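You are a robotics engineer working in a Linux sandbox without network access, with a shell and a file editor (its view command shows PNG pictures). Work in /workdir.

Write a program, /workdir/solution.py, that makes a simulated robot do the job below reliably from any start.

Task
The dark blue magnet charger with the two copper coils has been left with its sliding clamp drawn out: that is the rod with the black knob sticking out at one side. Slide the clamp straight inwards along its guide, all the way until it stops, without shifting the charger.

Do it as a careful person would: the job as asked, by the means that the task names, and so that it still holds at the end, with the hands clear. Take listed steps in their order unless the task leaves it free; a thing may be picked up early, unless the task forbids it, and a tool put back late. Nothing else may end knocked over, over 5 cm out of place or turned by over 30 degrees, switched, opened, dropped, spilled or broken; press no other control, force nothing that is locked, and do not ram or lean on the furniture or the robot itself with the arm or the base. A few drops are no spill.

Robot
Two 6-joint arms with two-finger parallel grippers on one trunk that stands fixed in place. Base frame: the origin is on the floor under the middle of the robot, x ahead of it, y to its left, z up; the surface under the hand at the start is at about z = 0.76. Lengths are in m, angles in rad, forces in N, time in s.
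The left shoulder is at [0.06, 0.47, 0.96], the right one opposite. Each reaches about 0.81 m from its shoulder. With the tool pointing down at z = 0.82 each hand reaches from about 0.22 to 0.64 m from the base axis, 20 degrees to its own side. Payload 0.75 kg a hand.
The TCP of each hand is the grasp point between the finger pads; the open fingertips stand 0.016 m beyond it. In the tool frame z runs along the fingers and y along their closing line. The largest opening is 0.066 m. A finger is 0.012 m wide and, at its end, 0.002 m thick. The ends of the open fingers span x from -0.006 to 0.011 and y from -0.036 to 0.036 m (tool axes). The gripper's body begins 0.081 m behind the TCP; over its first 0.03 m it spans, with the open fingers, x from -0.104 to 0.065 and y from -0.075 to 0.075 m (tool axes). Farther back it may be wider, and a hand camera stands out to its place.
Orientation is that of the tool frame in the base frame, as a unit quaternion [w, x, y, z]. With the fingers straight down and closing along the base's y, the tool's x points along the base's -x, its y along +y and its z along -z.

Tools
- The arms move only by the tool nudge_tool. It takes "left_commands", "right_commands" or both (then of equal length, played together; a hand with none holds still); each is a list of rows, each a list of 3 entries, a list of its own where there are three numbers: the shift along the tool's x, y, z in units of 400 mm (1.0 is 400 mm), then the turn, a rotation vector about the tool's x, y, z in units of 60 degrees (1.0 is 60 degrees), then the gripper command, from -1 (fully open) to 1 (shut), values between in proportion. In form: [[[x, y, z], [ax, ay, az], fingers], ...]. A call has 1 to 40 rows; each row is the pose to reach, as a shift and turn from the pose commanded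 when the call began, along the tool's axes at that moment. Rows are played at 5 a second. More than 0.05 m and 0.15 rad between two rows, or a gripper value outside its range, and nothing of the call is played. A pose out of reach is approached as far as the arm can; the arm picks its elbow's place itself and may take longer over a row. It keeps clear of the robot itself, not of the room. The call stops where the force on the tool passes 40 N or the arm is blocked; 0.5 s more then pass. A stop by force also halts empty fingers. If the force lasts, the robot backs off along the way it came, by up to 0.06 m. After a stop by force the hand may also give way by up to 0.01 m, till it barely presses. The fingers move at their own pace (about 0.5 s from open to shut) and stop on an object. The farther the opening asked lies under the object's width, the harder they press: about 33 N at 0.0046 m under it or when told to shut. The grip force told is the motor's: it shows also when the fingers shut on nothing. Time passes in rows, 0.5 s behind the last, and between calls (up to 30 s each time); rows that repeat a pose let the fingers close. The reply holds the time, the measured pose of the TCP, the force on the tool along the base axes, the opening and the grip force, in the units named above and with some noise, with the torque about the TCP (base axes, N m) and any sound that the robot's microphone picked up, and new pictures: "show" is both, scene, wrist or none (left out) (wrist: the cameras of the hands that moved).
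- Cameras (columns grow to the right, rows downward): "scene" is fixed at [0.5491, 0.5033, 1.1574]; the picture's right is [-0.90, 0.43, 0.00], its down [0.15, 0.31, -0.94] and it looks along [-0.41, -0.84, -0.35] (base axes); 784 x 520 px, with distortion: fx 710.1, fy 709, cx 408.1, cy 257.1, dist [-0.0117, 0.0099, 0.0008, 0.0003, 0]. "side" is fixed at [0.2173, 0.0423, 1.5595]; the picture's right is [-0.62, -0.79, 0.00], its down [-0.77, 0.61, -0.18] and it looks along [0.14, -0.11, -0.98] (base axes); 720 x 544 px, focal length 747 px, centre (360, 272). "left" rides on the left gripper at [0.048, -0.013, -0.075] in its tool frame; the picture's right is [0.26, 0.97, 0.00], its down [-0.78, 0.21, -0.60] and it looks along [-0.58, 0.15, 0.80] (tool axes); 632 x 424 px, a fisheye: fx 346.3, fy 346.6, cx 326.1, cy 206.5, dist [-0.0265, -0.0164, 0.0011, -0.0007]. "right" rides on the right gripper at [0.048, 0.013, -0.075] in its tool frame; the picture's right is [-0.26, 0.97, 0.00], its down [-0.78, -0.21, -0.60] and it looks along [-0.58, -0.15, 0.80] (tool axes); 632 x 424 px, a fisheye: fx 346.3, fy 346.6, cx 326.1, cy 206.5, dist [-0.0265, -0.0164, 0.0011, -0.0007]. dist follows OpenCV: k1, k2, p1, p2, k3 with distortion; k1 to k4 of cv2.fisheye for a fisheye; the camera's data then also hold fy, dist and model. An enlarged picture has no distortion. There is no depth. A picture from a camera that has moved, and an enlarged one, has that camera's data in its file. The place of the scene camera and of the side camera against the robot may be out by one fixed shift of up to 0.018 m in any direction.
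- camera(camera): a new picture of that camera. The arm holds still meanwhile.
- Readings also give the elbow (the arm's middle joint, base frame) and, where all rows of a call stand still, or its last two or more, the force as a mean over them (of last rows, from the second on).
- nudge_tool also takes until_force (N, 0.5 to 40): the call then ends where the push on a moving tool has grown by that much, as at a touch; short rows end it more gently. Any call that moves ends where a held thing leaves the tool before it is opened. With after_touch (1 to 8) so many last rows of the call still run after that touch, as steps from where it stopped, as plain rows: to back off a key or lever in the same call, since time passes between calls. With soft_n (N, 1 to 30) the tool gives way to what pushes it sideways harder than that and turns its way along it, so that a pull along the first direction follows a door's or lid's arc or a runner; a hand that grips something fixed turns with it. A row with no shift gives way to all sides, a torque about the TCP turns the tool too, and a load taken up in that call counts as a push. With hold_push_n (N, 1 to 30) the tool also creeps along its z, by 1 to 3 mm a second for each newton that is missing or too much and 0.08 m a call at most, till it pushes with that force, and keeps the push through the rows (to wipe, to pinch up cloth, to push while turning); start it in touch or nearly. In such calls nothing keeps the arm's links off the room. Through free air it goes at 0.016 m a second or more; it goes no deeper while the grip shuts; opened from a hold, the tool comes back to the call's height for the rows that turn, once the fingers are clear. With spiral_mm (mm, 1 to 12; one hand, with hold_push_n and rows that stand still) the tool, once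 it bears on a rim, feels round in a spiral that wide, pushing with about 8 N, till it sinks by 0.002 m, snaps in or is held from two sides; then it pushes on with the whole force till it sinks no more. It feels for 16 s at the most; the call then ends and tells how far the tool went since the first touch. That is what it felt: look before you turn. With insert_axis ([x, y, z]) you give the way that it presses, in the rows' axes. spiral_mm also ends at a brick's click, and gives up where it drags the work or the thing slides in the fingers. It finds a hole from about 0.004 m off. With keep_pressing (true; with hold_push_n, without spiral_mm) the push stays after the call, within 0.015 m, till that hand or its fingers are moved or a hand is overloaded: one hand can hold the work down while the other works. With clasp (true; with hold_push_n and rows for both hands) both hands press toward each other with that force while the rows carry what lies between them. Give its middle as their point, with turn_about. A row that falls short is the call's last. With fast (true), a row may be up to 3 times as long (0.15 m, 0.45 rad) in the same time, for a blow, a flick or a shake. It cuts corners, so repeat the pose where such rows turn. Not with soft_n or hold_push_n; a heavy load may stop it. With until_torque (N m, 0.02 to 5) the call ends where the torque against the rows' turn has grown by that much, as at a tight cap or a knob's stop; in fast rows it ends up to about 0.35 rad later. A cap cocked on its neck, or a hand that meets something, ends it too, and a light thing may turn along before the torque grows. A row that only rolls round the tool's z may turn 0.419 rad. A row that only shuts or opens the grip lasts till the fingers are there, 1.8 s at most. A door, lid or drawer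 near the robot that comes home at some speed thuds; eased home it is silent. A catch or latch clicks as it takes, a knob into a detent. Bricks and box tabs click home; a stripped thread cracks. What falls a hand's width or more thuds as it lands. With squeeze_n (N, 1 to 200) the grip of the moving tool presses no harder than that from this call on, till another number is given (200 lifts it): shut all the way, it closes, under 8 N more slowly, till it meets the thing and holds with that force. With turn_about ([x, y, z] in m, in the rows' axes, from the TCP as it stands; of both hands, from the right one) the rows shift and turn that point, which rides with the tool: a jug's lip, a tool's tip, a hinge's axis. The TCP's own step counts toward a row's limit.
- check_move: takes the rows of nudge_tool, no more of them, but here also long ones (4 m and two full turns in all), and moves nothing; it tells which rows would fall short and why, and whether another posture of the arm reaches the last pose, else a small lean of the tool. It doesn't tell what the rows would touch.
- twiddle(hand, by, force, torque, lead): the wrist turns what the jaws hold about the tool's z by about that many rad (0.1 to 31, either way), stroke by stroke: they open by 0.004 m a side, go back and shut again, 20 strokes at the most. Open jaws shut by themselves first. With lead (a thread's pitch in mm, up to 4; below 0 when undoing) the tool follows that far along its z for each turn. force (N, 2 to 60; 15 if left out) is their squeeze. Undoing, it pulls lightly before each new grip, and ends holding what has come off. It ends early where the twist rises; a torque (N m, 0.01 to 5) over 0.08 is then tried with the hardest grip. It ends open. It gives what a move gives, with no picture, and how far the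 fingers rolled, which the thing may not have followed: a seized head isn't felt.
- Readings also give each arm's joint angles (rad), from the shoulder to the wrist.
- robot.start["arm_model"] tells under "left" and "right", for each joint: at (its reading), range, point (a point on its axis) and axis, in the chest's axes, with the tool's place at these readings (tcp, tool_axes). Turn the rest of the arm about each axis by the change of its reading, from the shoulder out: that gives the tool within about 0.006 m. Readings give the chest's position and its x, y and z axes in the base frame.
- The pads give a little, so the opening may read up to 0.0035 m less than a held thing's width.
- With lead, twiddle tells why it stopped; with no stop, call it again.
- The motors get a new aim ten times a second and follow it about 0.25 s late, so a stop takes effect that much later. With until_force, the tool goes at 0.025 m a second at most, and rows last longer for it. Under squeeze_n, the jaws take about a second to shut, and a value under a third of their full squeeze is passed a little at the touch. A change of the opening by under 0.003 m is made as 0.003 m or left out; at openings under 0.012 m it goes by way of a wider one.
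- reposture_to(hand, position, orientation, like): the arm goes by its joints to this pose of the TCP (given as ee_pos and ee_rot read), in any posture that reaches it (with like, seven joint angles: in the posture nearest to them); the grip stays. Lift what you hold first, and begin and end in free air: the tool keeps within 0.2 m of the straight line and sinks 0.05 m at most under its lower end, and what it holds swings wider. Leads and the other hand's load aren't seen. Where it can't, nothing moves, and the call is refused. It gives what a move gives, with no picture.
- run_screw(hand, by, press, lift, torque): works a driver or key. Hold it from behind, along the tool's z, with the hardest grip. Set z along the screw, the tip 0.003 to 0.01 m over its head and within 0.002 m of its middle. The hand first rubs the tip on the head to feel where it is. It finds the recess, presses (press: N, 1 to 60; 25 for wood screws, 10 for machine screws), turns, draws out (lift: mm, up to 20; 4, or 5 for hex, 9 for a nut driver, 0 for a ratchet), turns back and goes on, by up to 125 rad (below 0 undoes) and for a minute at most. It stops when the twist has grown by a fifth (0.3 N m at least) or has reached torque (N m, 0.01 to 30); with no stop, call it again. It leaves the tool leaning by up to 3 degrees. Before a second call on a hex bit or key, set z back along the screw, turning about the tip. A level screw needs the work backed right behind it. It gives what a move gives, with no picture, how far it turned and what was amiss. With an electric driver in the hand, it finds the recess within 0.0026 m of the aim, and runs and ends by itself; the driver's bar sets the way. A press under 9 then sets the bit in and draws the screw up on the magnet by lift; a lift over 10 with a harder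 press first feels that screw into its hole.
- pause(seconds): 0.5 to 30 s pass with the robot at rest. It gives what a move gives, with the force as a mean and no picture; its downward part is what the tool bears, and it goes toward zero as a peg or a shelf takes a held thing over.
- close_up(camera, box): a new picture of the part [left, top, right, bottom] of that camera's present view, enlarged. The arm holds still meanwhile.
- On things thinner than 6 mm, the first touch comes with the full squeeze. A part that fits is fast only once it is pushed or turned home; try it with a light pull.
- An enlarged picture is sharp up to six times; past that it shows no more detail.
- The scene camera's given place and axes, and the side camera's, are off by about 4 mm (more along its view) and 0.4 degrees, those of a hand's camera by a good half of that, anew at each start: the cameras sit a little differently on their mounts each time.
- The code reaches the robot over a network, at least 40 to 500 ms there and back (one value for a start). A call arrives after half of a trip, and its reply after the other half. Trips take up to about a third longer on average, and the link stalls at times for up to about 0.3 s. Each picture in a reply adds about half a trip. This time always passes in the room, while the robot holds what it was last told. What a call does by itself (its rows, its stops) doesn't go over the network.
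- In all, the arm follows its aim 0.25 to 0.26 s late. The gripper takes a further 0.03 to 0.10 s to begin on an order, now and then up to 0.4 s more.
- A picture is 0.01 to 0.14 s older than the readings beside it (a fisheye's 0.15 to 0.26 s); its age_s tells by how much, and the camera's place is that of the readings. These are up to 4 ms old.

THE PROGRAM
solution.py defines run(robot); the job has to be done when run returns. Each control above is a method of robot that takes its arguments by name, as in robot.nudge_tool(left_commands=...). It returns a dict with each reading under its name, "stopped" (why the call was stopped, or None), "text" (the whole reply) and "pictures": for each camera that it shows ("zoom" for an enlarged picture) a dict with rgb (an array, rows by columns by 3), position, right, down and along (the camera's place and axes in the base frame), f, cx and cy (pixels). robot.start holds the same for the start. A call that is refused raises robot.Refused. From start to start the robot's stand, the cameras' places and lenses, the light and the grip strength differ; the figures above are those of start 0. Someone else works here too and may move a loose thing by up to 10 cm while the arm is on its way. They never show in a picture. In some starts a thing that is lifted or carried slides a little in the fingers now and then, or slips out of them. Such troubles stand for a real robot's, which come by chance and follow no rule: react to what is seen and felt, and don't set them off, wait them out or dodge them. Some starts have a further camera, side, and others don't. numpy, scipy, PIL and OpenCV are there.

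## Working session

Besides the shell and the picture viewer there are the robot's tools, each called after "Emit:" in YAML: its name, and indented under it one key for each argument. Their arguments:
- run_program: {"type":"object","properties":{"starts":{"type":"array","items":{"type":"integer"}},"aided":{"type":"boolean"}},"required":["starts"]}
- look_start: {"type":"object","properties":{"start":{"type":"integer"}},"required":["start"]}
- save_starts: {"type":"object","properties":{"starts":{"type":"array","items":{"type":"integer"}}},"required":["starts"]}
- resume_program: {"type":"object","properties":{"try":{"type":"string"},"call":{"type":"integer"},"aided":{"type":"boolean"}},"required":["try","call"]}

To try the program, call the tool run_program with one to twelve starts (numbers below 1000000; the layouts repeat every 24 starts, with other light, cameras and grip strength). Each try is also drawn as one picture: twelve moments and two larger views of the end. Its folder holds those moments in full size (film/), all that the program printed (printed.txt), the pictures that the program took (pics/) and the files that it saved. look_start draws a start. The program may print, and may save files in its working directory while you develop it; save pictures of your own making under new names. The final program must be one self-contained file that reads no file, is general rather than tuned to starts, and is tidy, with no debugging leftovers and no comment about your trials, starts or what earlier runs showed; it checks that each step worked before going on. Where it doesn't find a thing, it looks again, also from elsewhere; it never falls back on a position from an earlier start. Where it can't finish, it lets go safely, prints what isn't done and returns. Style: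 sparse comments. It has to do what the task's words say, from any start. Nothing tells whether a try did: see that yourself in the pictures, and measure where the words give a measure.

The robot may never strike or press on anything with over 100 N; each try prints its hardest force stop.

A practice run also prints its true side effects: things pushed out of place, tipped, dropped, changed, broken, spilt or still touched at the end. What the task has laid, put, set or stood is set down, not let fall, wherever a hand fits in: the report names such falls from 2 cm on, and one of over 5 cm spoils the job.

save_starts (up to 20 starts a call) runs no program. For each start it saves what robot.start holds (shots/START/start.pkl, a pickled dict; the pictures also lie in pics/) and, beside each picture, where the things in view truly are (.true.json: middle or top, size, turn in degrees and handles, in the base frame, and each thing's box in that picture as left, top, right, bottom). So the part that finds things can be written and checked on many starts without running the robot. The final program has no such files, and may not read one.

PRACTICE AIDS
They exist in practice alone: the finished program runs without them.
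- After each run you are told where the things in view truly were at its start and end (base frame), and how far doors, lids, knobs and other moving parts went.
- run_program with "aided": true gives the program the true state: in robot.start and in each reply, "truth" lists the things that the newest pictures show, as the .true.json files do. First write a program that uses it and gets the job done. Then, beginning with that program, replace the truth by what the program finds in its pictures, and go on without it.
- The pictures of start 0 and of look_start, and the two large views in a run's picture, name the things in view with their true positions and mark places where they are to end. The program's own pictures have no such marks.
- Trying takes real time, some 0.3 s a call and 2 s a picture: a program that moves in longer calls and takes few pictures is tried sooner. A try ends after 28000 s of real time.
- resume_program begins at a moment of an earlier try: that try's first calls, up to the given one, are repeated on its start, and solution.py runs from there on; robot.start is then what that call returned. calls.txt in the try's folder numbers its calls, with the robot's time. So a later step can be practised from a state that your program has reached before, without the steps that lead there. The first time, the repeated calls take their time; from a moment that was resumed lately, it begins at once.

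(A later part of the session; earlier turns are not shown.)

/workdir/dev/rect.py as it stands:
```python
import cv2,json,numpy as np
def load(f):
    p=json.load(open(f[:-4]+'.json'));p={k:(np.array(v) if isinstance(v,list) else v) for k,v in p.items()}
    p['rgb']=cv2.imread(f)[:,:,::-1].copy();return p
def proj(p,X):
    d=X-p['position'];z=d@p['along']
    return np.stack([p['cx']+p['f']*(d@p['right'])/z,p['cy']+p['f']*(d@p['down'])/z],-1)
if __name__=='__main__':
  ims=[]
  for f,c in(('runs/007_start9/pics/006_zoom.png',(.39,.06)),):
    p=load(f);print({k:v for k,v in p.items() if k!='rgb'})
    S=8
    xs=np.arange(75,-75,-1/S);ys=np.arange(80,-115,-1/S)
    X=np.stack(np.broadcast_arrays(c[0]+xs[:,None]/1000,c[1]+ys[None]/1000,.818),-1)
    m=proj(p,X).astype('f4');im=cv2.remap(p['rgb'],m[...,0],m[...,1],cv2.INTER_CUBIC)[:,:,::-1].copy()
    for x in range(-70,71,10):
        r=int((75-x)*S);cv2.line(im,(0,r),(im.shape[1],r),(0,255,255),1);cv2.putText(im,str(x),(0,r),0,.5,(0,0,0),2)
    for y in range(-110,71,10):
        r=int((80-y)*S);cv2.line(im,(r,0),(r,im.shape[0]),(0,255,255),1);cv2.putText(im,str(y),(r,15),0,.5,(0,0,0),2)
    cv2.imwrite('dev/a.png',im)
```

View /workdir/dev/a.png

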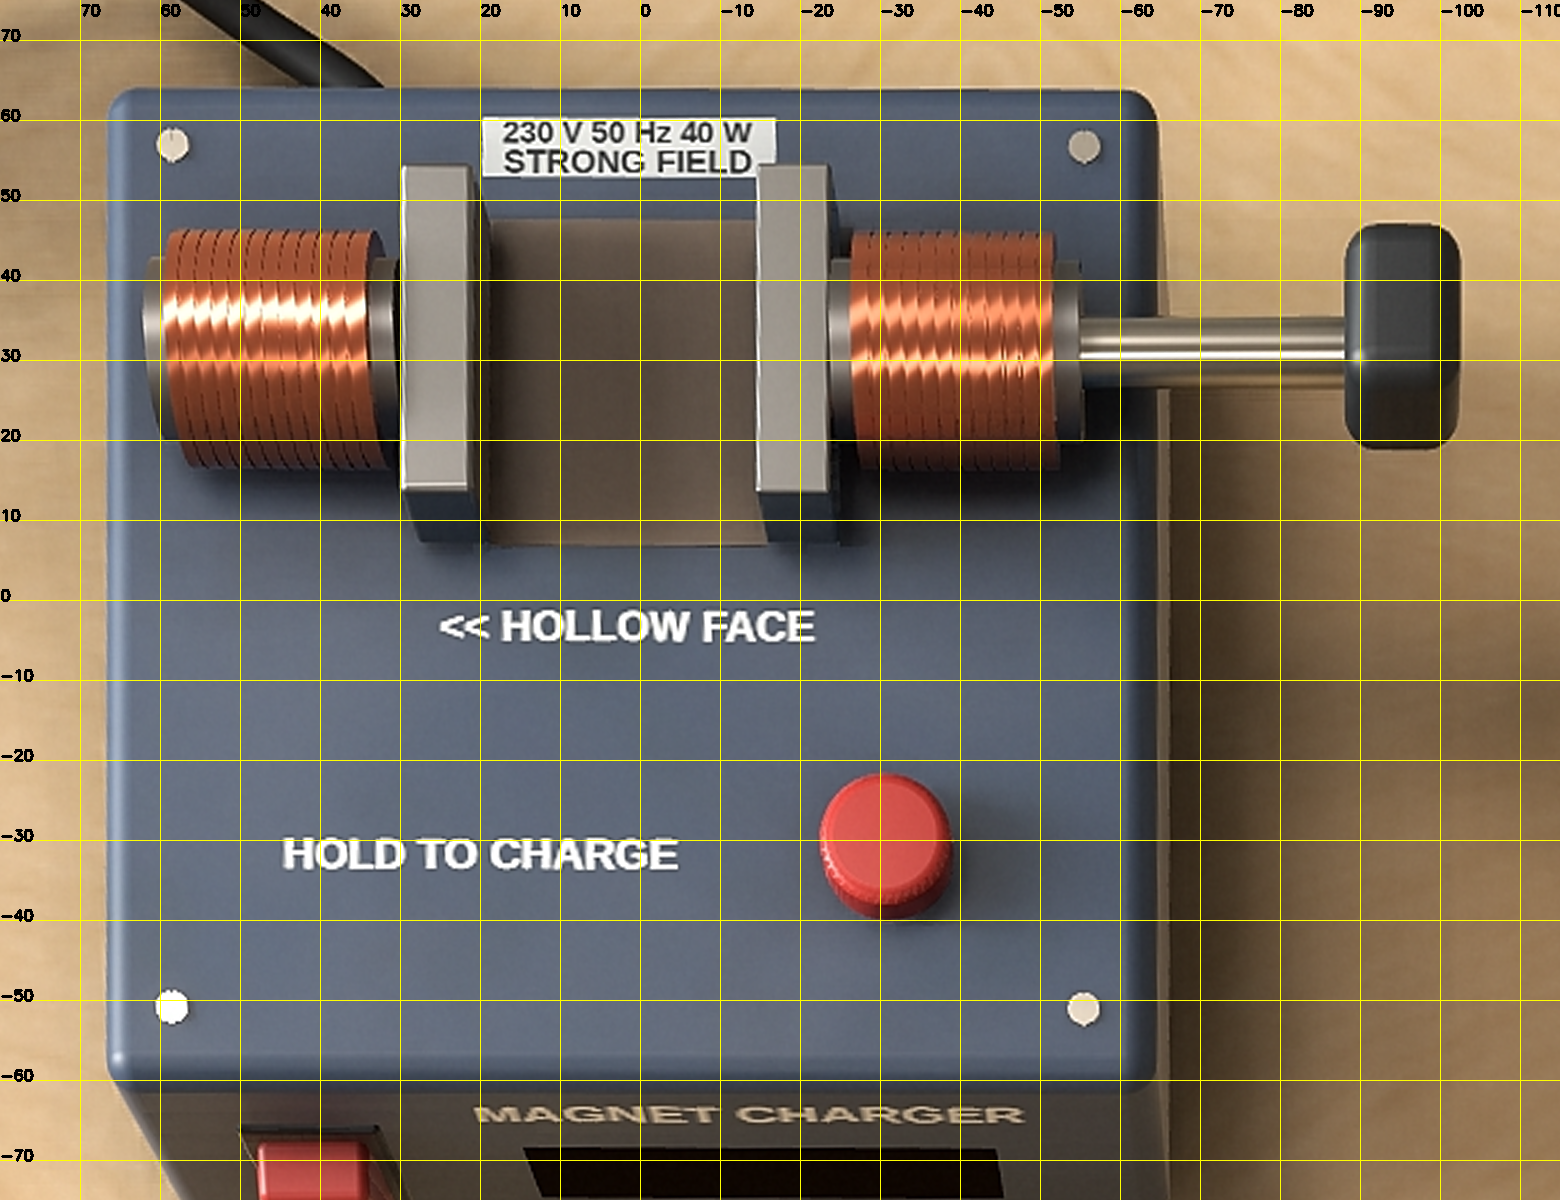

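```bash
cd /workdir; cat > dev/vision.py <<'E'
from dataclasses import dataclass, replace
from itertools import product

import cv2
import numpy as np
from scipy.spatial import ConvexHull
from scipy.spatial.transform import Rotation

MM = 0.001
TOP_Z = 0.76 + 0.058
STROKE = 30 * MM

# Charger frame: origin in the middle of the top face, z up, the clamp slides in along y.
BLUE, COPPER, RED = (-1, 0, 1), (1, -0.3, -0.7), (1, -1, 0)
LIGHT, DARK = (0.33, 0.33, 0.33), (-0.33, -0.33, -0.33)


class Part:
    """A convex piece of the charger (sizes in mm), and how its outline stands out."""

    def __init__(self, x, y, z, radius=0, axis=None, tint=None, signed=True, slides=False):
        self.tint, self.signed, self.slides = tint, signed, slides
        span = np.array([x, y, z], float)
        half = (span[:, 1] - span[:, 0]) / 2
        signs = np.array(list(product((-1, 1), repeat=3)))
        if axis is None:
            arc = np.array([v for v in product((0, 1, 2), repeat=3) if max(v) == 2], float)
            arc *= radius / np.linalg.norm(arc, axis=1, keepdims=True)
            points = (signs[:, None] * (half - radius + arc)).reshape(-1, 3)
        else:
            ring = [(np.cos(a), np.sin(a)) for a in np.arange(24) * np.pi / 12]
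            points = np.array([np.insert(r, axis, end) for r in ring for end in (-1, 1)]) * half
        self.points = np.unique(points + span.mean(axis=1), axis=0) * MM
        self.faces = None
        if half.min() > 0:
            self.faces = np.unique(ConvexHull(self.points).equations.round(7), axis=0)
        self.span = span

    def outline(self, eye, spacing):
        """Points on the silhouette seen from eye, and their anticlockwise tangents."""
        rays = self.points - eye
        ring = self.points[ConvexHull(rays[:, :2] / -rays[:, 2:]).vertices]
        ring = np.vstack([ring, ring[:1]])
        sides = np.diff(ring, axis=0)
        lengths = np.linalg.norm(sides, axis=1)
        ends = np.cumsum(lengths)
        along = np.arange(spacing / 2, ends[-1], spacing)
        i = np.searchsorted(ends, along)
        tangents = sides[i] / lengths[i, None]
        return ring[i + 1] - tangents * (ends[i] - along)[:, None], tangents

    def hides(self, points, eye):
        at_eye = self.faces[:, :3] @ eye + self.faces[:, 3] + 0.3 * MM
        rate = (points - eye) @ self.faces[:, :3].T
        cross = -at_eye / np.where(rate == 0, 1e-12, rate)
        enter = np.where(rate < 0, cross, 0).max(axis=1)
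        return enter < np.where(rate >= 0, cross, 1).min(axis=1).clip(max=1)


PARTS = [
    Part((-62, 62), (-65, 65), (-58, 0), radius=4, tint=BLUE),
    Part((-42, -26), (-40, -24), (0, 6), axis=2, tint=RED),
    Part((10, 38), (-54, -28.5), (-5, 23), axis=1, tint=COPPER),
    Part((10, 38), (32, 57.5), (-5, 23), axis=1, tint=COPPER),
    Part((13, 35), (-57, -25), (-2, 20), axis=1),
    Part((13, 35), (29, 61), (-2, 20), axis=1),
    Part((50, 57.5), (-18, 18), (0, 0), tint=LIGHT),
    Part((-8, -4), (-23.5, 23.5), (0, 0), tint=LIGHT),
    Part((-37, -33), (-6, 43), (0, 0), tint=LIGHT),
    Part((4, 44), (17, 26), (0, 14)),
    Part((4, 44), (17, 26), (14, 14), tint=LIGHT, signed=False),
    Part((4, 44), (-26, -17), (0, 14), slides=True),
    Part((4, 44), (-26, -17), (14, 14), tint=LIGHT, signed=False, slides=True),
    Part((20, 28), (-88, -26), (5, 13), axis=1, slides=True),
    Part((12, 36), (-102, -88), (2, 26), radius=4, tint=DARK, slides=True),
]

# The shut fingers in a hand camera's picture, as a polygon of tool-frame ray slopes.
def camera_axes(picture):
    return np.array([picture["right"], picture["down"], picture["along"]], float)


def project(picture, points):
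    """Pixels of base-frame points; those behind the camera land far outside."""
    local = (points - picture["position"]) @ camera_axes(picture).T
    off_axis = np.maximum(np.hypot(local[..., 0], local[..., 1]), 1e-9)
    angle = np.arctan2(off_axis, local[..., 2])
    k = picture.get("dist", np.zeros(4))
    if picture.get("model") == "fisheye":
        radius = angle * np.polyval([k[3], k[2], k[1], k[0], 1], angle ** 2)
    else:
        radius = np.tan(np.minimum(angle, 1.2))
        radius = radius * np.polyval([k[1], k[0], 1], radius ** 2)
    radius = np.where(angle < 1.2, radius, 10)
    focal = np.array([picture["f"], picture.get("fy", picture["f"])])
    return local[..., :2] * (radius / off_axis)[..., None] * focal + [picture["cx"], picture["cy"]]


def sample(image, pixels):
    return cv2.remap(image, pixels.astype(np.float32), None, cv2.INTER_LINEAR)


def heading(yaw):
    return Rotation.from_euler("z", yaw).as_matrix()


@dataclass
class Sighting:
    """The charger as one picture shows it."""
    rotation: np.ndarray
    origin: np.ndarray
    slid: float = 0.0
    match: float = 0.0
    clamp_match: float = 0.0

    @property
    def yaw(self):
        r = self.rotation
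        return np.arctan2(r[1, 0] - r[0, 1], r[0, 0] + r[1, 1])


class View:
    """Finds the charger in one picture and fits its outlines."""

    def __init__(self, picture, blocked=()):
        self.picture = picture
        self.colour = np.log(picture["rgb"].astype(np.float32) + 12)
        self.free = np.zeros(picture["rgb"].shape[:2], np.float32)
        self.free[3:-3, 3:-3] = 1
        if len(blocked):
            cv2.fillPoly(self.free, [np.int32(blocked)], 0)

    def candidates(self, count=3):
        """Matches a coloured plan of the charger against the picture laid flat."""
        cell, reach = 3 * MM, 30
        xs, ys = np.arange(0.05, 0.85, cell), np.arange(-0.7, 0.7, cell)
        pixels = project(self.picture, np.stack(
            np.broadcast_arrays(xs[None], ys[:, None], TOP_Z + 5 * MM), axis=-1))
        smooth = cv2.GaussianBlur(self.colour, (0, 0), 1.2)
        flat, free = sample(smooth, pixels), sample(self.free, pixels)
        flat = np.dstack([flat[..., 2] - flat[..., 0], 1.5 * (flat[..., 0] - flat[..., 1])])
        grid = np.arange(-reach, reach + 1) * cell / MM
        grid = np.stack(np.meshgrid(grid, grid), axis=-1)
        best, best_yaw = np.full(free.shape, -1.0), np.zeros(free.shape)

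        def total(image, kernel):
            return cv2.filter2D(image, -1, kernel.astype(np.float32), borderType=cv2.BORDER_CONSTANT)

        for yaw in np.radians(np.arange(0, 360, 7.5)):
            x, y = np.moveaxis(grid @ heading(yaw)[:2, :2], -1, 0)
            plan = np.zeros(x.shape + (2,)) + (-0.55, 0.25)
            plan[(abs(x) < 62) & (abs(y) < 65)] = (0.3, -0.25)
            plan[(abs(x - 24) < 20) & (abs(y) < 27)] = (-0.1, 0.05)
            coils = (abs(x - 24) < 14) & (abs(abs(y - 2) - 43) < 13)
            button = np.hypot(x + 34, y + 32) < 9
            plan[coils], plan[button] = (-0.9, 0.85), (-1.0, 1.5)
            weight = (np.maximum(abs(x), abs(y)) < 72) * (1.0 + coils + 4 * button)
            weight /= weight.sum()
            seen = np.maximum(total(free, weight), 1e-3)
            both = own = other = 0
            for c in range(2):
                a, b = flat[..., c] * free, plan[..., c]
                sum_a, sum_b = total(a, weight), total(free, weight * b)
                both += total(a, weight * b) - sum_a * sum_b / seen
                own += total(a * flat[..., c], weight) - sum_a ** 2 / seen
                other += total(free, weight * b * b) - sum_b ** 2 / seen
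            score = both / np.sqrt((own.clip(0) + 0.02) * (other.clip(0) + 0.02)) * seen ** 0.25
            best_yaw[score > best] = yaw
            best = np.maximum(best, score)
        found = []
        for _ in range(count):
            row, col = np.unravel_index(best.argmax(), best.shape)
            found.append(Sighting(heading(best_yaw[row, col]), np.array([xs[col], ys[row], TOP_Z]),
                                  match=best[row, col]))
            cv2.circle(best, (int(col), int(row)), 8, -1.0, -1)
        return found

    def pixels(self, sight, points):
        return project(self.picture, points @ sight.rotation.T + sight.origin)

    def edges(self, sight, parts):
        """The visible outline points of these parts, with their outward normals in the picture."""
        eye = (self.picture["position"] - sight.origin) @ sight.rotation
        points, tangents, owners = [], [], []
        for part in parts:
            shift = np.array([0, sight.slid * part.slides, 0])
            on, along = part.outline(eye - shift, (4 if part is PARTS[0] else 2) * MM)
            points.append(on + shift)
            tangents.append(along)
            owners += [part] * len(on)
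        points, tangents, owners = np.vstack(points), np.vstack(tangents), np.array(owners)
        at = self.pixels(sight, points)
        along = self.pixels(sight, points + 0.2 * MM * tangents) - at
        normals = along[:, ::-1] * (-1, 1) / (np.linalg.norm(along, axis=1, keepdims=True) + 1e-9)
        keep = sample(self.free, at[None])[0] > 0.99
        for part in PARTS:
            if part.faces is not None:
                shift = np.array([0, sight.slid * part.slides, 0])
                keep[keep] = ~part.hides(points[keep] - shift, eye - shift)
        return points[keep], at[keep], normals[keep], owners[keep]

    def steps(self, at, normals, owners, reach):
        """For each outline point, the offset and strength of the likeliest colour step."""
        offsets = np.linspace(-reach, reach, 25)
        blur = max(0.8, reach / 10)
        pixels = at[:, None] + offsets[:, None] * normals[:, None]
        smooth = cv2.GaussianBlur(self.colour, (0, 0), blur)
        across = normals[:, None] * blur * 1.2
        change = sample(smooth, pixels - across) - sample(smooth, pixels + across)
        change = np.einsum("ijk,ik->ij", change, [part.tint for part in owners])
        change = np.where([[part.signed] for part in owners], change, abs(change))
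        before, middle, after = change[:, :-2], change[:, 1:-1], change[:, 2:]
        peak = (middle > before) & (middle >= after) & (sample(self.free, pixels)[:, 1:-1] > 0.99)
        bend = np.minimum(before + after - 2 * middle, -1e-9)
        where = offsets[1:-1] + reach / 24 * ((before - after) / bend).clip(-1, 1)
        strength = peak * middle.clip(0) ** 2 / (middle ** 2 + 0.12 ** 2)
        strength *= np.exp(-2 * (where / reach) ** 2)
        rows, pick = np.arange(len(at)), strength.argmax(axis=1)
        return where[rows, pick], strength[rows, pick]

    def support(self, sight, parts, reach):
        """How much of these parts' outline the picture bears out, from 0 to 1."""
        _, at, normals, owners = self.edges(sight, parts)
        return self.steps(at, normals, owners, reach)[1].sum() / (len(at) + 8) if len(at) else 0.0

    def refine(self, sight, parts, reach):
        """One damped least-squares step on turn, shift and the clamp's travel."""
        points, at, normals, owners = self.edges(sight, parts)
        if len(points) < 20:
            return sight
        offset, strength = self.steps(at, normals, owners, reach)
        axes = np.eye(3)
        motions = [np.cross(a, points) / 0.05 for a in axes] + list(axes)
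        motions.append(np.outer([part.slides for part in owners], axes[1]))
        slope = np.stack([((self.pixels(sight, points + 0.1 * MM * m) - at) * normals).sum(axis=1)
                          for m in motions], axis=1) / 0.1
        damping = np.diag([4, 4, 1, 1, 1, 4, 1]) * reach ** 2 * 0.01
        step = np.zeros(7)
        for _ in range(4):
            weight = strength / (1 + ((offset - slope @ step) / (0.3 * reach)) ** 2)
            step = np.linalg.solve(slope.T * weight @ slope + damping, slope.T @ (weight * offset))
        step *= MM
        return Sighting(sight.rotation @ Rotation.from_rotvec(step[:3] / 0.05).as_matrix(),
                        sight.origin + sight.rotation @ step[3:6], sight.slid + step[6])

    def fit(self, guess):
        """Fits the housing first, then finds the clamp along its guide, then fits both."""
        fixed = [part for part in PARTS if part.tint and not part.slides]
        moving = [part for part in PARTS if part.tint and part.slides]
        scale = self.picture["f"] / np.linalg.norm(guess.origin - self.picture["position"]) * MM
        fine = max(3.0, scale)
        sight = guess
        for reach in (12, 12, 9, 7, 5, 4, 3, 2):
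            sight = self.refine(sight, fixed, max(fine, reach * scale))
        options = [replace(sight, slid=s) for s in np.arange(0, STROKE + MM, MM)]
        sight = max(options, key=lambda option: self.support(option, moving, 1.3 * fine))
        for reach in (1.5, 1, 1):
            sight = self.refine(sight, fixed + moving, reach * fine)
        return replace(sight, match=self.support(sight, fixed, fine),
                       clamp_match=self.support(sight, moving, fine))
E
cat > dev/util.py <<'E'
import cv2,json,numpy as np,sys
sys.path.insert(0,'/workdir/dev')
from vision import *
from rect import load
def draw(v,s,scale=1):
    im=cv2.resize(v.picture['rgb'][:,:,::-1],None,fx=scale,fy=scale,interpolation=cv2.INTER_CUBIC)
    P,at,n,o=v.edges(s,[p for p in PARTS if p.tint])
    if len(P):
      off,st=v.steps(at,n,o,4.)
      for a,w in zip(at,st): cv2.circle(im,tuple(int(x) for x in ((a+.5)*scale-.5)*16),20,(0,255,0) if w>.4 else (255,0,255),-1,cv2.LINE_AA,4)
    return im
def grid(ims,cols,out,w=None):
    w=w or ims[0].shape[1]; ims=[cv2.resize(i,(w,int(w*.68)),interpolation=cv2.INTER_AREA) for i in ims]
    while len(ims)%cols: ims.append(np.zeros_like(ims[0]))
    cv2.imwrite(out,np.vstack([np.hstack(ims[i:i+cols]) for i in range(0,len(ims),cols)]))
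def desc(s): return f"o={(s.origin*1000).round(1)} r={np.degrees(Rotation.from_matrix(s.rotation).as_rotvec()).round(1)} s={s.slid*1000:.2f} m={s.match:.2f} c={s.clamp_match:.2f}"
E
cat > dev/t1.py <<'E'
from util import *
import glob,time,pickle
ims=[];res=[]
for f in sorted(glob.glob('runs/007_start*/pics/*zoom.png')):
    y=.16 if 'start14' in f else .06
    v=View(load(f));t=time.time();s=v.fit(Sighting(np.eye(3),np.array([.39,y,.818])));s=v.fit(s)
    print(f,desc(s),round(time.time()-t,2));ims.append(draw(v,s));res.append((f,s))
pickle.dump(res,open('dev/zoomfits.pkl','wb'))
grid(ims,3,'dev/a.png',640)
E
python3 dev/t1.py
```

```text
runs/007_start0/pics/004_zoom.png o=[386.1  56.  823.5] r=[-0.2 -0.1  0.3] s=-0.26 m=0.54 c=0.32 0.58
runs/007_start0/pics/005_zoom.png o=[385.3  53.1 821.1] r=[-0.8  0.2 -0.3] s=0.16 m=0.50 c=0.42 0.59
runs/007_start0/pics/006_zoom.png o=[395.8  58.1 802.1] r=[-0.8 -6.2 -0.4] s=-0.41 m=0.48 c=0.43 0.57
runs/007_start0/pics/007_zoom.png o=[392.2  57.3 816.6] r=[-2.6  0.   0.2] s=-0.32 m=0.42 c=0.53 0.5
runs/007_start14/pics/003_zoom.png o=[387.  156.1 817. ] r=[ 3.4 -1.5 -0.1] s=6.22 m=0.25 c=0.12 0.47
runs/007_start14/pics/005_zoom.png o=[392.5 152.6 818.4] r=[1.1 1.  4. ] s=-0.17 m=0.11 c=0.18 0.45
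runs/007_start14/pics/006_zoom.png o=[392.1 159.4 819.5] r=[ 2.4  0.4 -0. ] s=0.18 m=0.50 c=0.45 0.51
runs/007_start14/pics/007_zoom.png o=[391.1 158.6 827.9] r=[ 2.7  1.6 -0.1] s=0.15 m=0.45 c=0.53 0.49
runs/007_start9/pics/004_zoom.png o=[398.5  61.6 817.5] r=[ 1.4 -3.4  3. ] s=14.81 m=0.22 c=0.28 0.49
runs/007_start9/pics/005_zoom.png o=[400.4  61.6 815.5] r=[0.2 6.  0.2] s=-0.36 m=0.28 c=0.25 0.48
runs/007_start9/pics/006_zoom.png o=[390.2  60.9 824. ] r=[ 1.7  0.6 -0. ] s=0.06 m=0.51 c=0.52 0.47
runs/007_start9/pics/007_zoom.png o=[389.5  60.  824.9] r=[1.3 0.  0.8] s=0.02 m=0.44 c=0.56 0.43
```

View /workdir/dev/a.png

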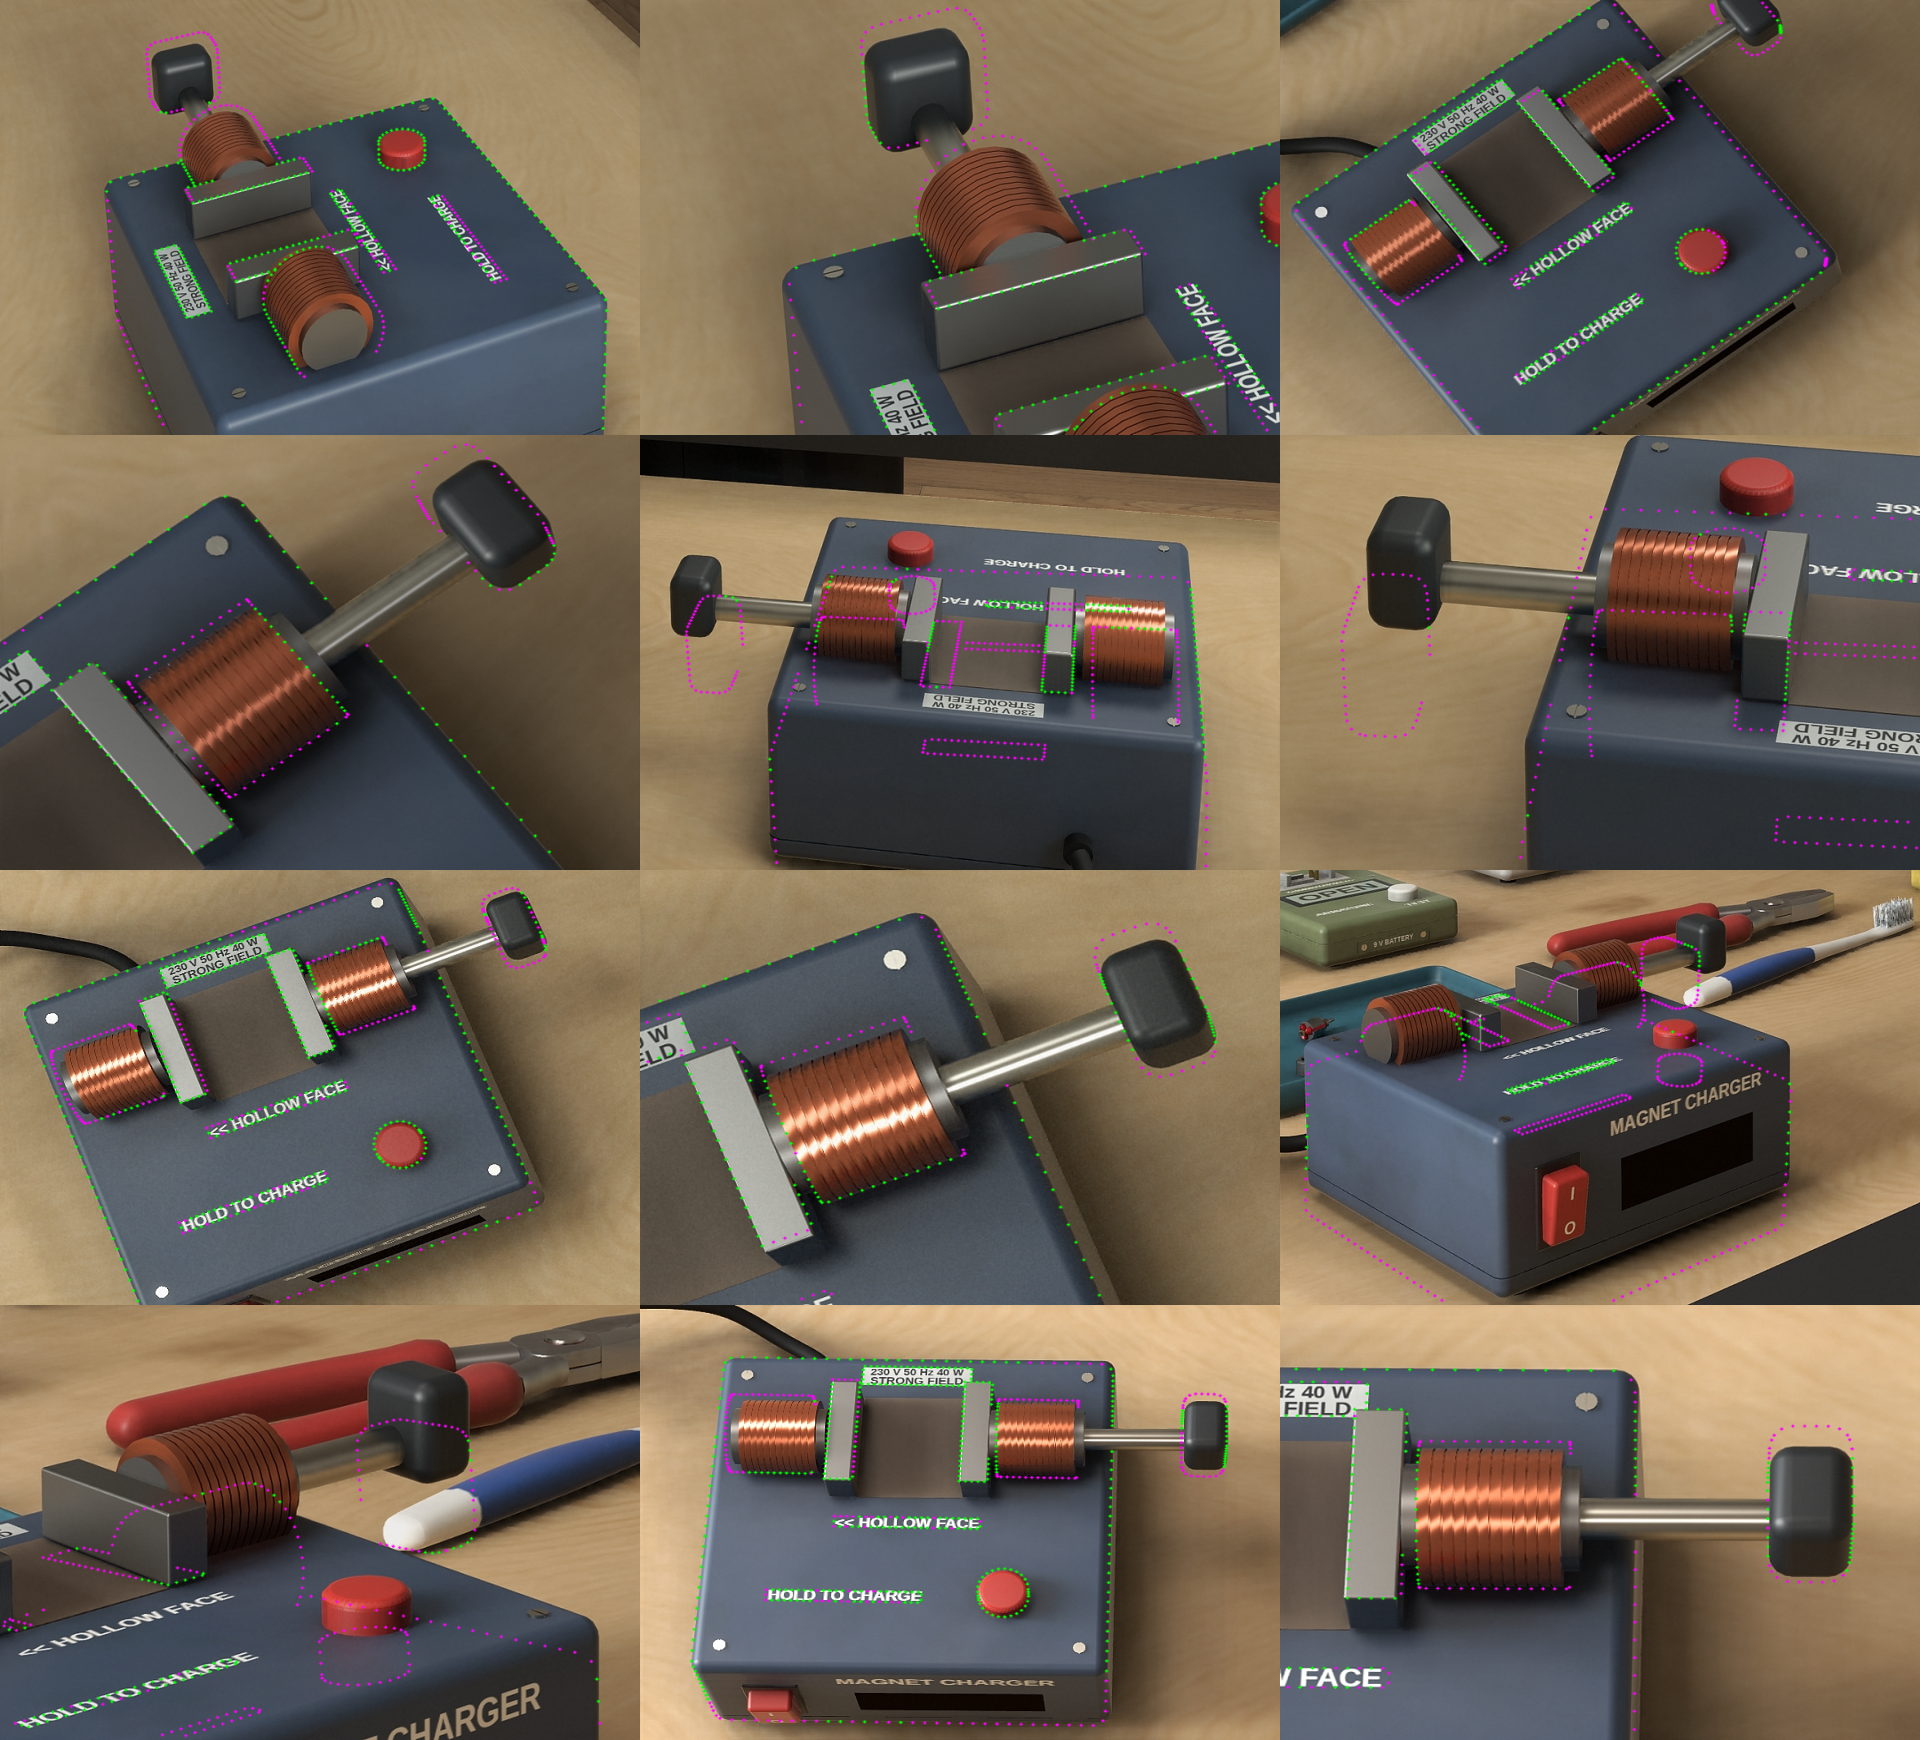

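```bash
cd /workdir; cat > dev/calib.py <<'E'
from util import *
import vision,glob,pickle
D=dict(bx=62,by=65,bz=58,br=4, ux=-34,uy=-32,ur=8,uh=6, cx=24,cz=9,cr=12.5,c0=-54,c1=-28.5,c2=32,c3=57.5,
 lx0=50,lx1=57.5,ly0=-18,ly1=18, t1x=-6,t1h=2,t1a=-23.5,t1b=23.5,t2x=-35,t2a=-6,t2b=43,
 jx0=4,jx1=44,jh=14,f0=17,f1=26,m0=-26,m1=-17,kw=10,k0=-102,k1=-88,kz0=3,kz1=24,kr=4,sx=54,sy=57)
def build(d):
    globals().update(d)
    P=[Part((-bx,bx),(-by,by),(-bz,0),radius=br,tint=(-.8,0,.3)),
    Part((ux-ur,ux+ur),(uy-ur,uy+ur),(0,uh),axis=2,tint=RED),
    Part((cx-cr,cx+cr),(c0,c1),(cz-cr,cz+cr),axis=1,tint=COPPER),
    Part((cx-cr,cx+cr),(c2,c3),(cz-cr,cz+cr),axis=1,tint=COPPER),
    Part((14,34),(-57,-25),(-1,19),axis=1),Part((14,34),(29,61),(-1,19),axis=1),
    Part((lx0,lx1),(ly0,ly1),(0,0),tint=LIGHT),
    Part((t1x-t1h,t1x+t1h),(t1a,t1b),(0,0),tint=LIGHT),
    Part((t2x-t1h,t2x+t1h),(t2a,t2b),(0,0),tint=LIGHT),
    Part((jx0,jx1),(f0,f1),(0,jh)),Part((jx0,jx1),(f0,f1),(jh,jh),tint=LIGHT,signed=False),
    Part((jx0,jx1),(m0,m1),(0,jh),slides=True),Part((jx0,jx1),(m0,m1),(jh,jh),tint=LIGHT,signed=False,slides=True),
    Part((20,28),(-88,-26),(5,13),axis=1,slides=True),
    Part((cx-kw,cx+kw),(k0,k1),(kz0,kz1),radius=kr,tint=DARK,slides=True)]
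    P+=[Part((a*sx-2,a*sx+2),(b*sy-2,b*sy+2),(0,0),axis=2,tint=LIGHT,signed=False) for a in(-1,1) for b in(-1,1)]
    return P
PARTS[:]=build(D)
V=[]
for f in sorted(glob.glob('runs/007_start*/pics/*zoom.png')):
    y=.16 if 'start14' in f else .06
    v=View(load(f))
    s=max((v.fit(Sighting(np.eye(3),np.array([.39,y,.818+dz]))) for dz in(0,.008,.016)),key=lambda s:s.match)
    print(f,desc(s));V.append([v,replace(s,slid=0)])
keys=[k for k in D if k not in('by','br','kr')]
for it,reach in enumerate([2.5,2.5,2,2,1.5,1.5,1,1,1,.8,.8,.8]):
    PARTS[:]=base=build(D); alt=[build({**D,k:D[k]+.1}) for k in keys]
    n=len(keys)+6*len(V);H=np.eye(n)*1e-2;g=np.zeros(n)
    H[:len(keys),:len(keys)]+=np.eye(len(keys))*2
    for j,(v,s) in enumerate(V):
        sc=v.picture['f']/np.linalg.norm(s.origin-v.picture['position'])*MM
        P,at,nn,o=v.edges(s,[p for p in PARTS if p.tint]);off,st=v.steps(at,nn,o,reach*sc)
        J=np.zeros((len(P),n));oi=np.array([base.index(p) for p in o])
        def sl(m): return ((v.pixels(s,P+m)-at)*nn).sum(1)/.1/sc
        for a,A in enumerate(alt):
            S0=np.array([p.span for p in base])[oi];S1=np.array([p.span for p in A])[oi]
            u=(P/MM-S0[...,0])/np.maximum(S0[...,1]-S0[...,0],1e-9);u=np.where(S0[...,1]>S0[...,0],u,0)
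            J[:,a]=sl(((S1-S0)[...,0]*(1-u)+(S1-S0)[...,1]*u)*MM)
        b=len(keys)+6*j
        for a in range(3): J[:,b+a]=sl(np.cross(np.eye(3)[a],P)/.05*.1*MM);J[:,b+3+a]=sl(np.eye(3)[a]*.1*MM)
        r=off/sc;w=st/(1+(r/(.4*reach))**2)
        H+=J.T*w@J;g+=J.T@(w*r)
        rv=Rotation.from_matrix(s.rotation).as_rotvec()*50
        H[b:b+3,b:b+3]+=np.eye(3)*10;g[b:b+3]-=10*rv
    x=np.linalg.solve(H,g)
    for a,k in enumerate(keys): D[k]+=x[a]
    for j,e in enumerate(V):
        s=e[1];b=len(keys)+6*j;e[1]=Sighting(s.rotation@Rotation.from_rotvec(x[b:b+3]/50).as_matrix(),s.origin+s.rotation@x[b+3:b+6]*MM)
print({k:round(float(v),1) for k,v in D.items()})
PARTS[:]=build(D)
for v,s in V: print(desc(s))
grid([draw(v,s) for v,s in V],3,'dev/a.png',640)
E
python3 dev/calib.py
```

```text
runs/007_start0/pics/004_zoom.png o=[386.1  55.8 823.4] r=[-0.2  0.1  0.4] s=-0.45 m=0.57 c=0.52
runs/007_start0/pics/005_zoom.png o=[385.9  55.4 822.9] r=[-0.4 -0.3  0.6] s=-0.20 m=0.62 c=0.54
runs/007_start0/pics/006_zoom.png o=[391.2  57.9 821.3] r=[-1.7 -1.5 -0.4] s=-0.40 m=0.53 c=0.70
runs/007_start0/pics/007_zoom.png o=[390.9  57.8 821.6] r=[-2.1 -0.7 -0.3] s=-0.54 m=0.56 c=0.65
runs/007_start14/pics/003_zoom.png o=[382.4 155.  829.8] r=[ 0.1 -0.3  0.2] s=-0.36 m=0.63 c=0.47
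runs/007_start14/pics/005_zoom.png o=[377.4 154.1 826.9] r=[0.1 0.  0.2] s=0.01 m=0.67 c=0.50
runs/007_start14/pics/006_zoom.png o=[393.  160.  816.5] r=[ 1.7 -1.   0. ] s=-0.26 m=0.57 c=0.50
runs/007_start14/pics/007_zoom.png o=[389.8 158.4 829.1] r=[ 2.5 -0.2  0.1] s=0.12 m=0.57 c=0.79
runs/007_start9/pics/004_zoom.png o=[407.2  56.4 825.9] r=[ 0.2  0.1 -0. ] s=0.05 m=0.54 c=0.48
runs/007_start9/pics/005_zoom.png o=[397.   64.3 830.3] r=[0.6 0.2 0. ] s=0.56 m=0.65 c=0.51
runs/007_start9/pics/006_zoom.png o=[390.3  61.  823.6] r=[ 1.2  0.5 -0. ] s=-0.15 m=0.55 c=0.66
runs/007_start9/pics/007_zoom.png o=[387.9  60.2 829. ] r=[ 1.7  0.1 -0. ] s=0.21 m=0.58 c=0.80
{'bx': 62.0, 'by': 65.0, 'bz': 54.9, 'br': 4.0, 'ux': -34.1, 'uy': -32.0, 'ur': 8.0, 'uh': 5.2, 'cx': 24.0, 'cz': 8.0, 'cr': 12.8, 'c0': -53.2, 'c1': -29.0, 'c2': 30.6, 'c3': 55.7, 'lx0': 49.3, 'lx1': 56.7, 'ly0': -18.1, 'ly1': 18.0, 't1x': -5.9, 't1h': 1.8, 't1a': -22.8, 't1b': 23.0, 't2x': -34.1, 't2a': -5.9, 't2b': 42.3, 'jx0': 4.2, 'jx1': 43.6, 'jh': 13.8, 'f0': 17.7, 'f1': 25.8, 'm0': -25.7, 'm1': -17.2, 'kw': 10.0, 'k0': -102.1, 'k1': -88.2, 'kz0': 0.8, 'kz1': 21.8, 'kr': 4.0, 'sx': 53.2, 'sy': 56.1}
o=[387.6  59.1 826. ] r=[0.  0.  0.1] s=0.00 m=0.00 c=0.00
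o=[387.6  59.6 826.3] r=[0.  0.  0.1] s=0.00 m=0.00 c=0.00
o=[389.7  58.  827.8] r=[-0.  -0.  -0.2] s=0.00 m=0.00 c=0.00
o=[389.3  58.  829.1] r=[-0.  -0.  -0.1] s=0.00 m=0.00 c=0.00
o=[382.8 155.  830. ] r=[0.2 0.  0.2] s=0.00 m=0.00 c=0.00
o=[382.4 154.9 829.7] r=[0.2 0.1 0.1] s=0.00 m=0.00 c=0.00
o=[389.8 158.2 828. ] r=[-0. -0. -0.] s=0.00 m=0.00 c=0.00
o=[389.6 158.1 828.4] r=[-0. -0. -0.] s=0.00 m=0.00 c=0.00
o=[396.3  65.2 830.6] r=[ 0.2 -0.1  0.2] s=0.00 m=0.00 c=0.00
o=[397.1  64.5 830.1] r=[ 0.1 -0.   0.1] s=0.00 m=0.00 c=0.00
o=[388.   60.3 828.4] r=[ 0.1  0.1 -0.1] s=0.00 m=0.00 c=0.00
o=[387.8  60.2 828.6] r=[ 0.   0.  -0.1] s=0.00 m=0.00 c=0.00
```

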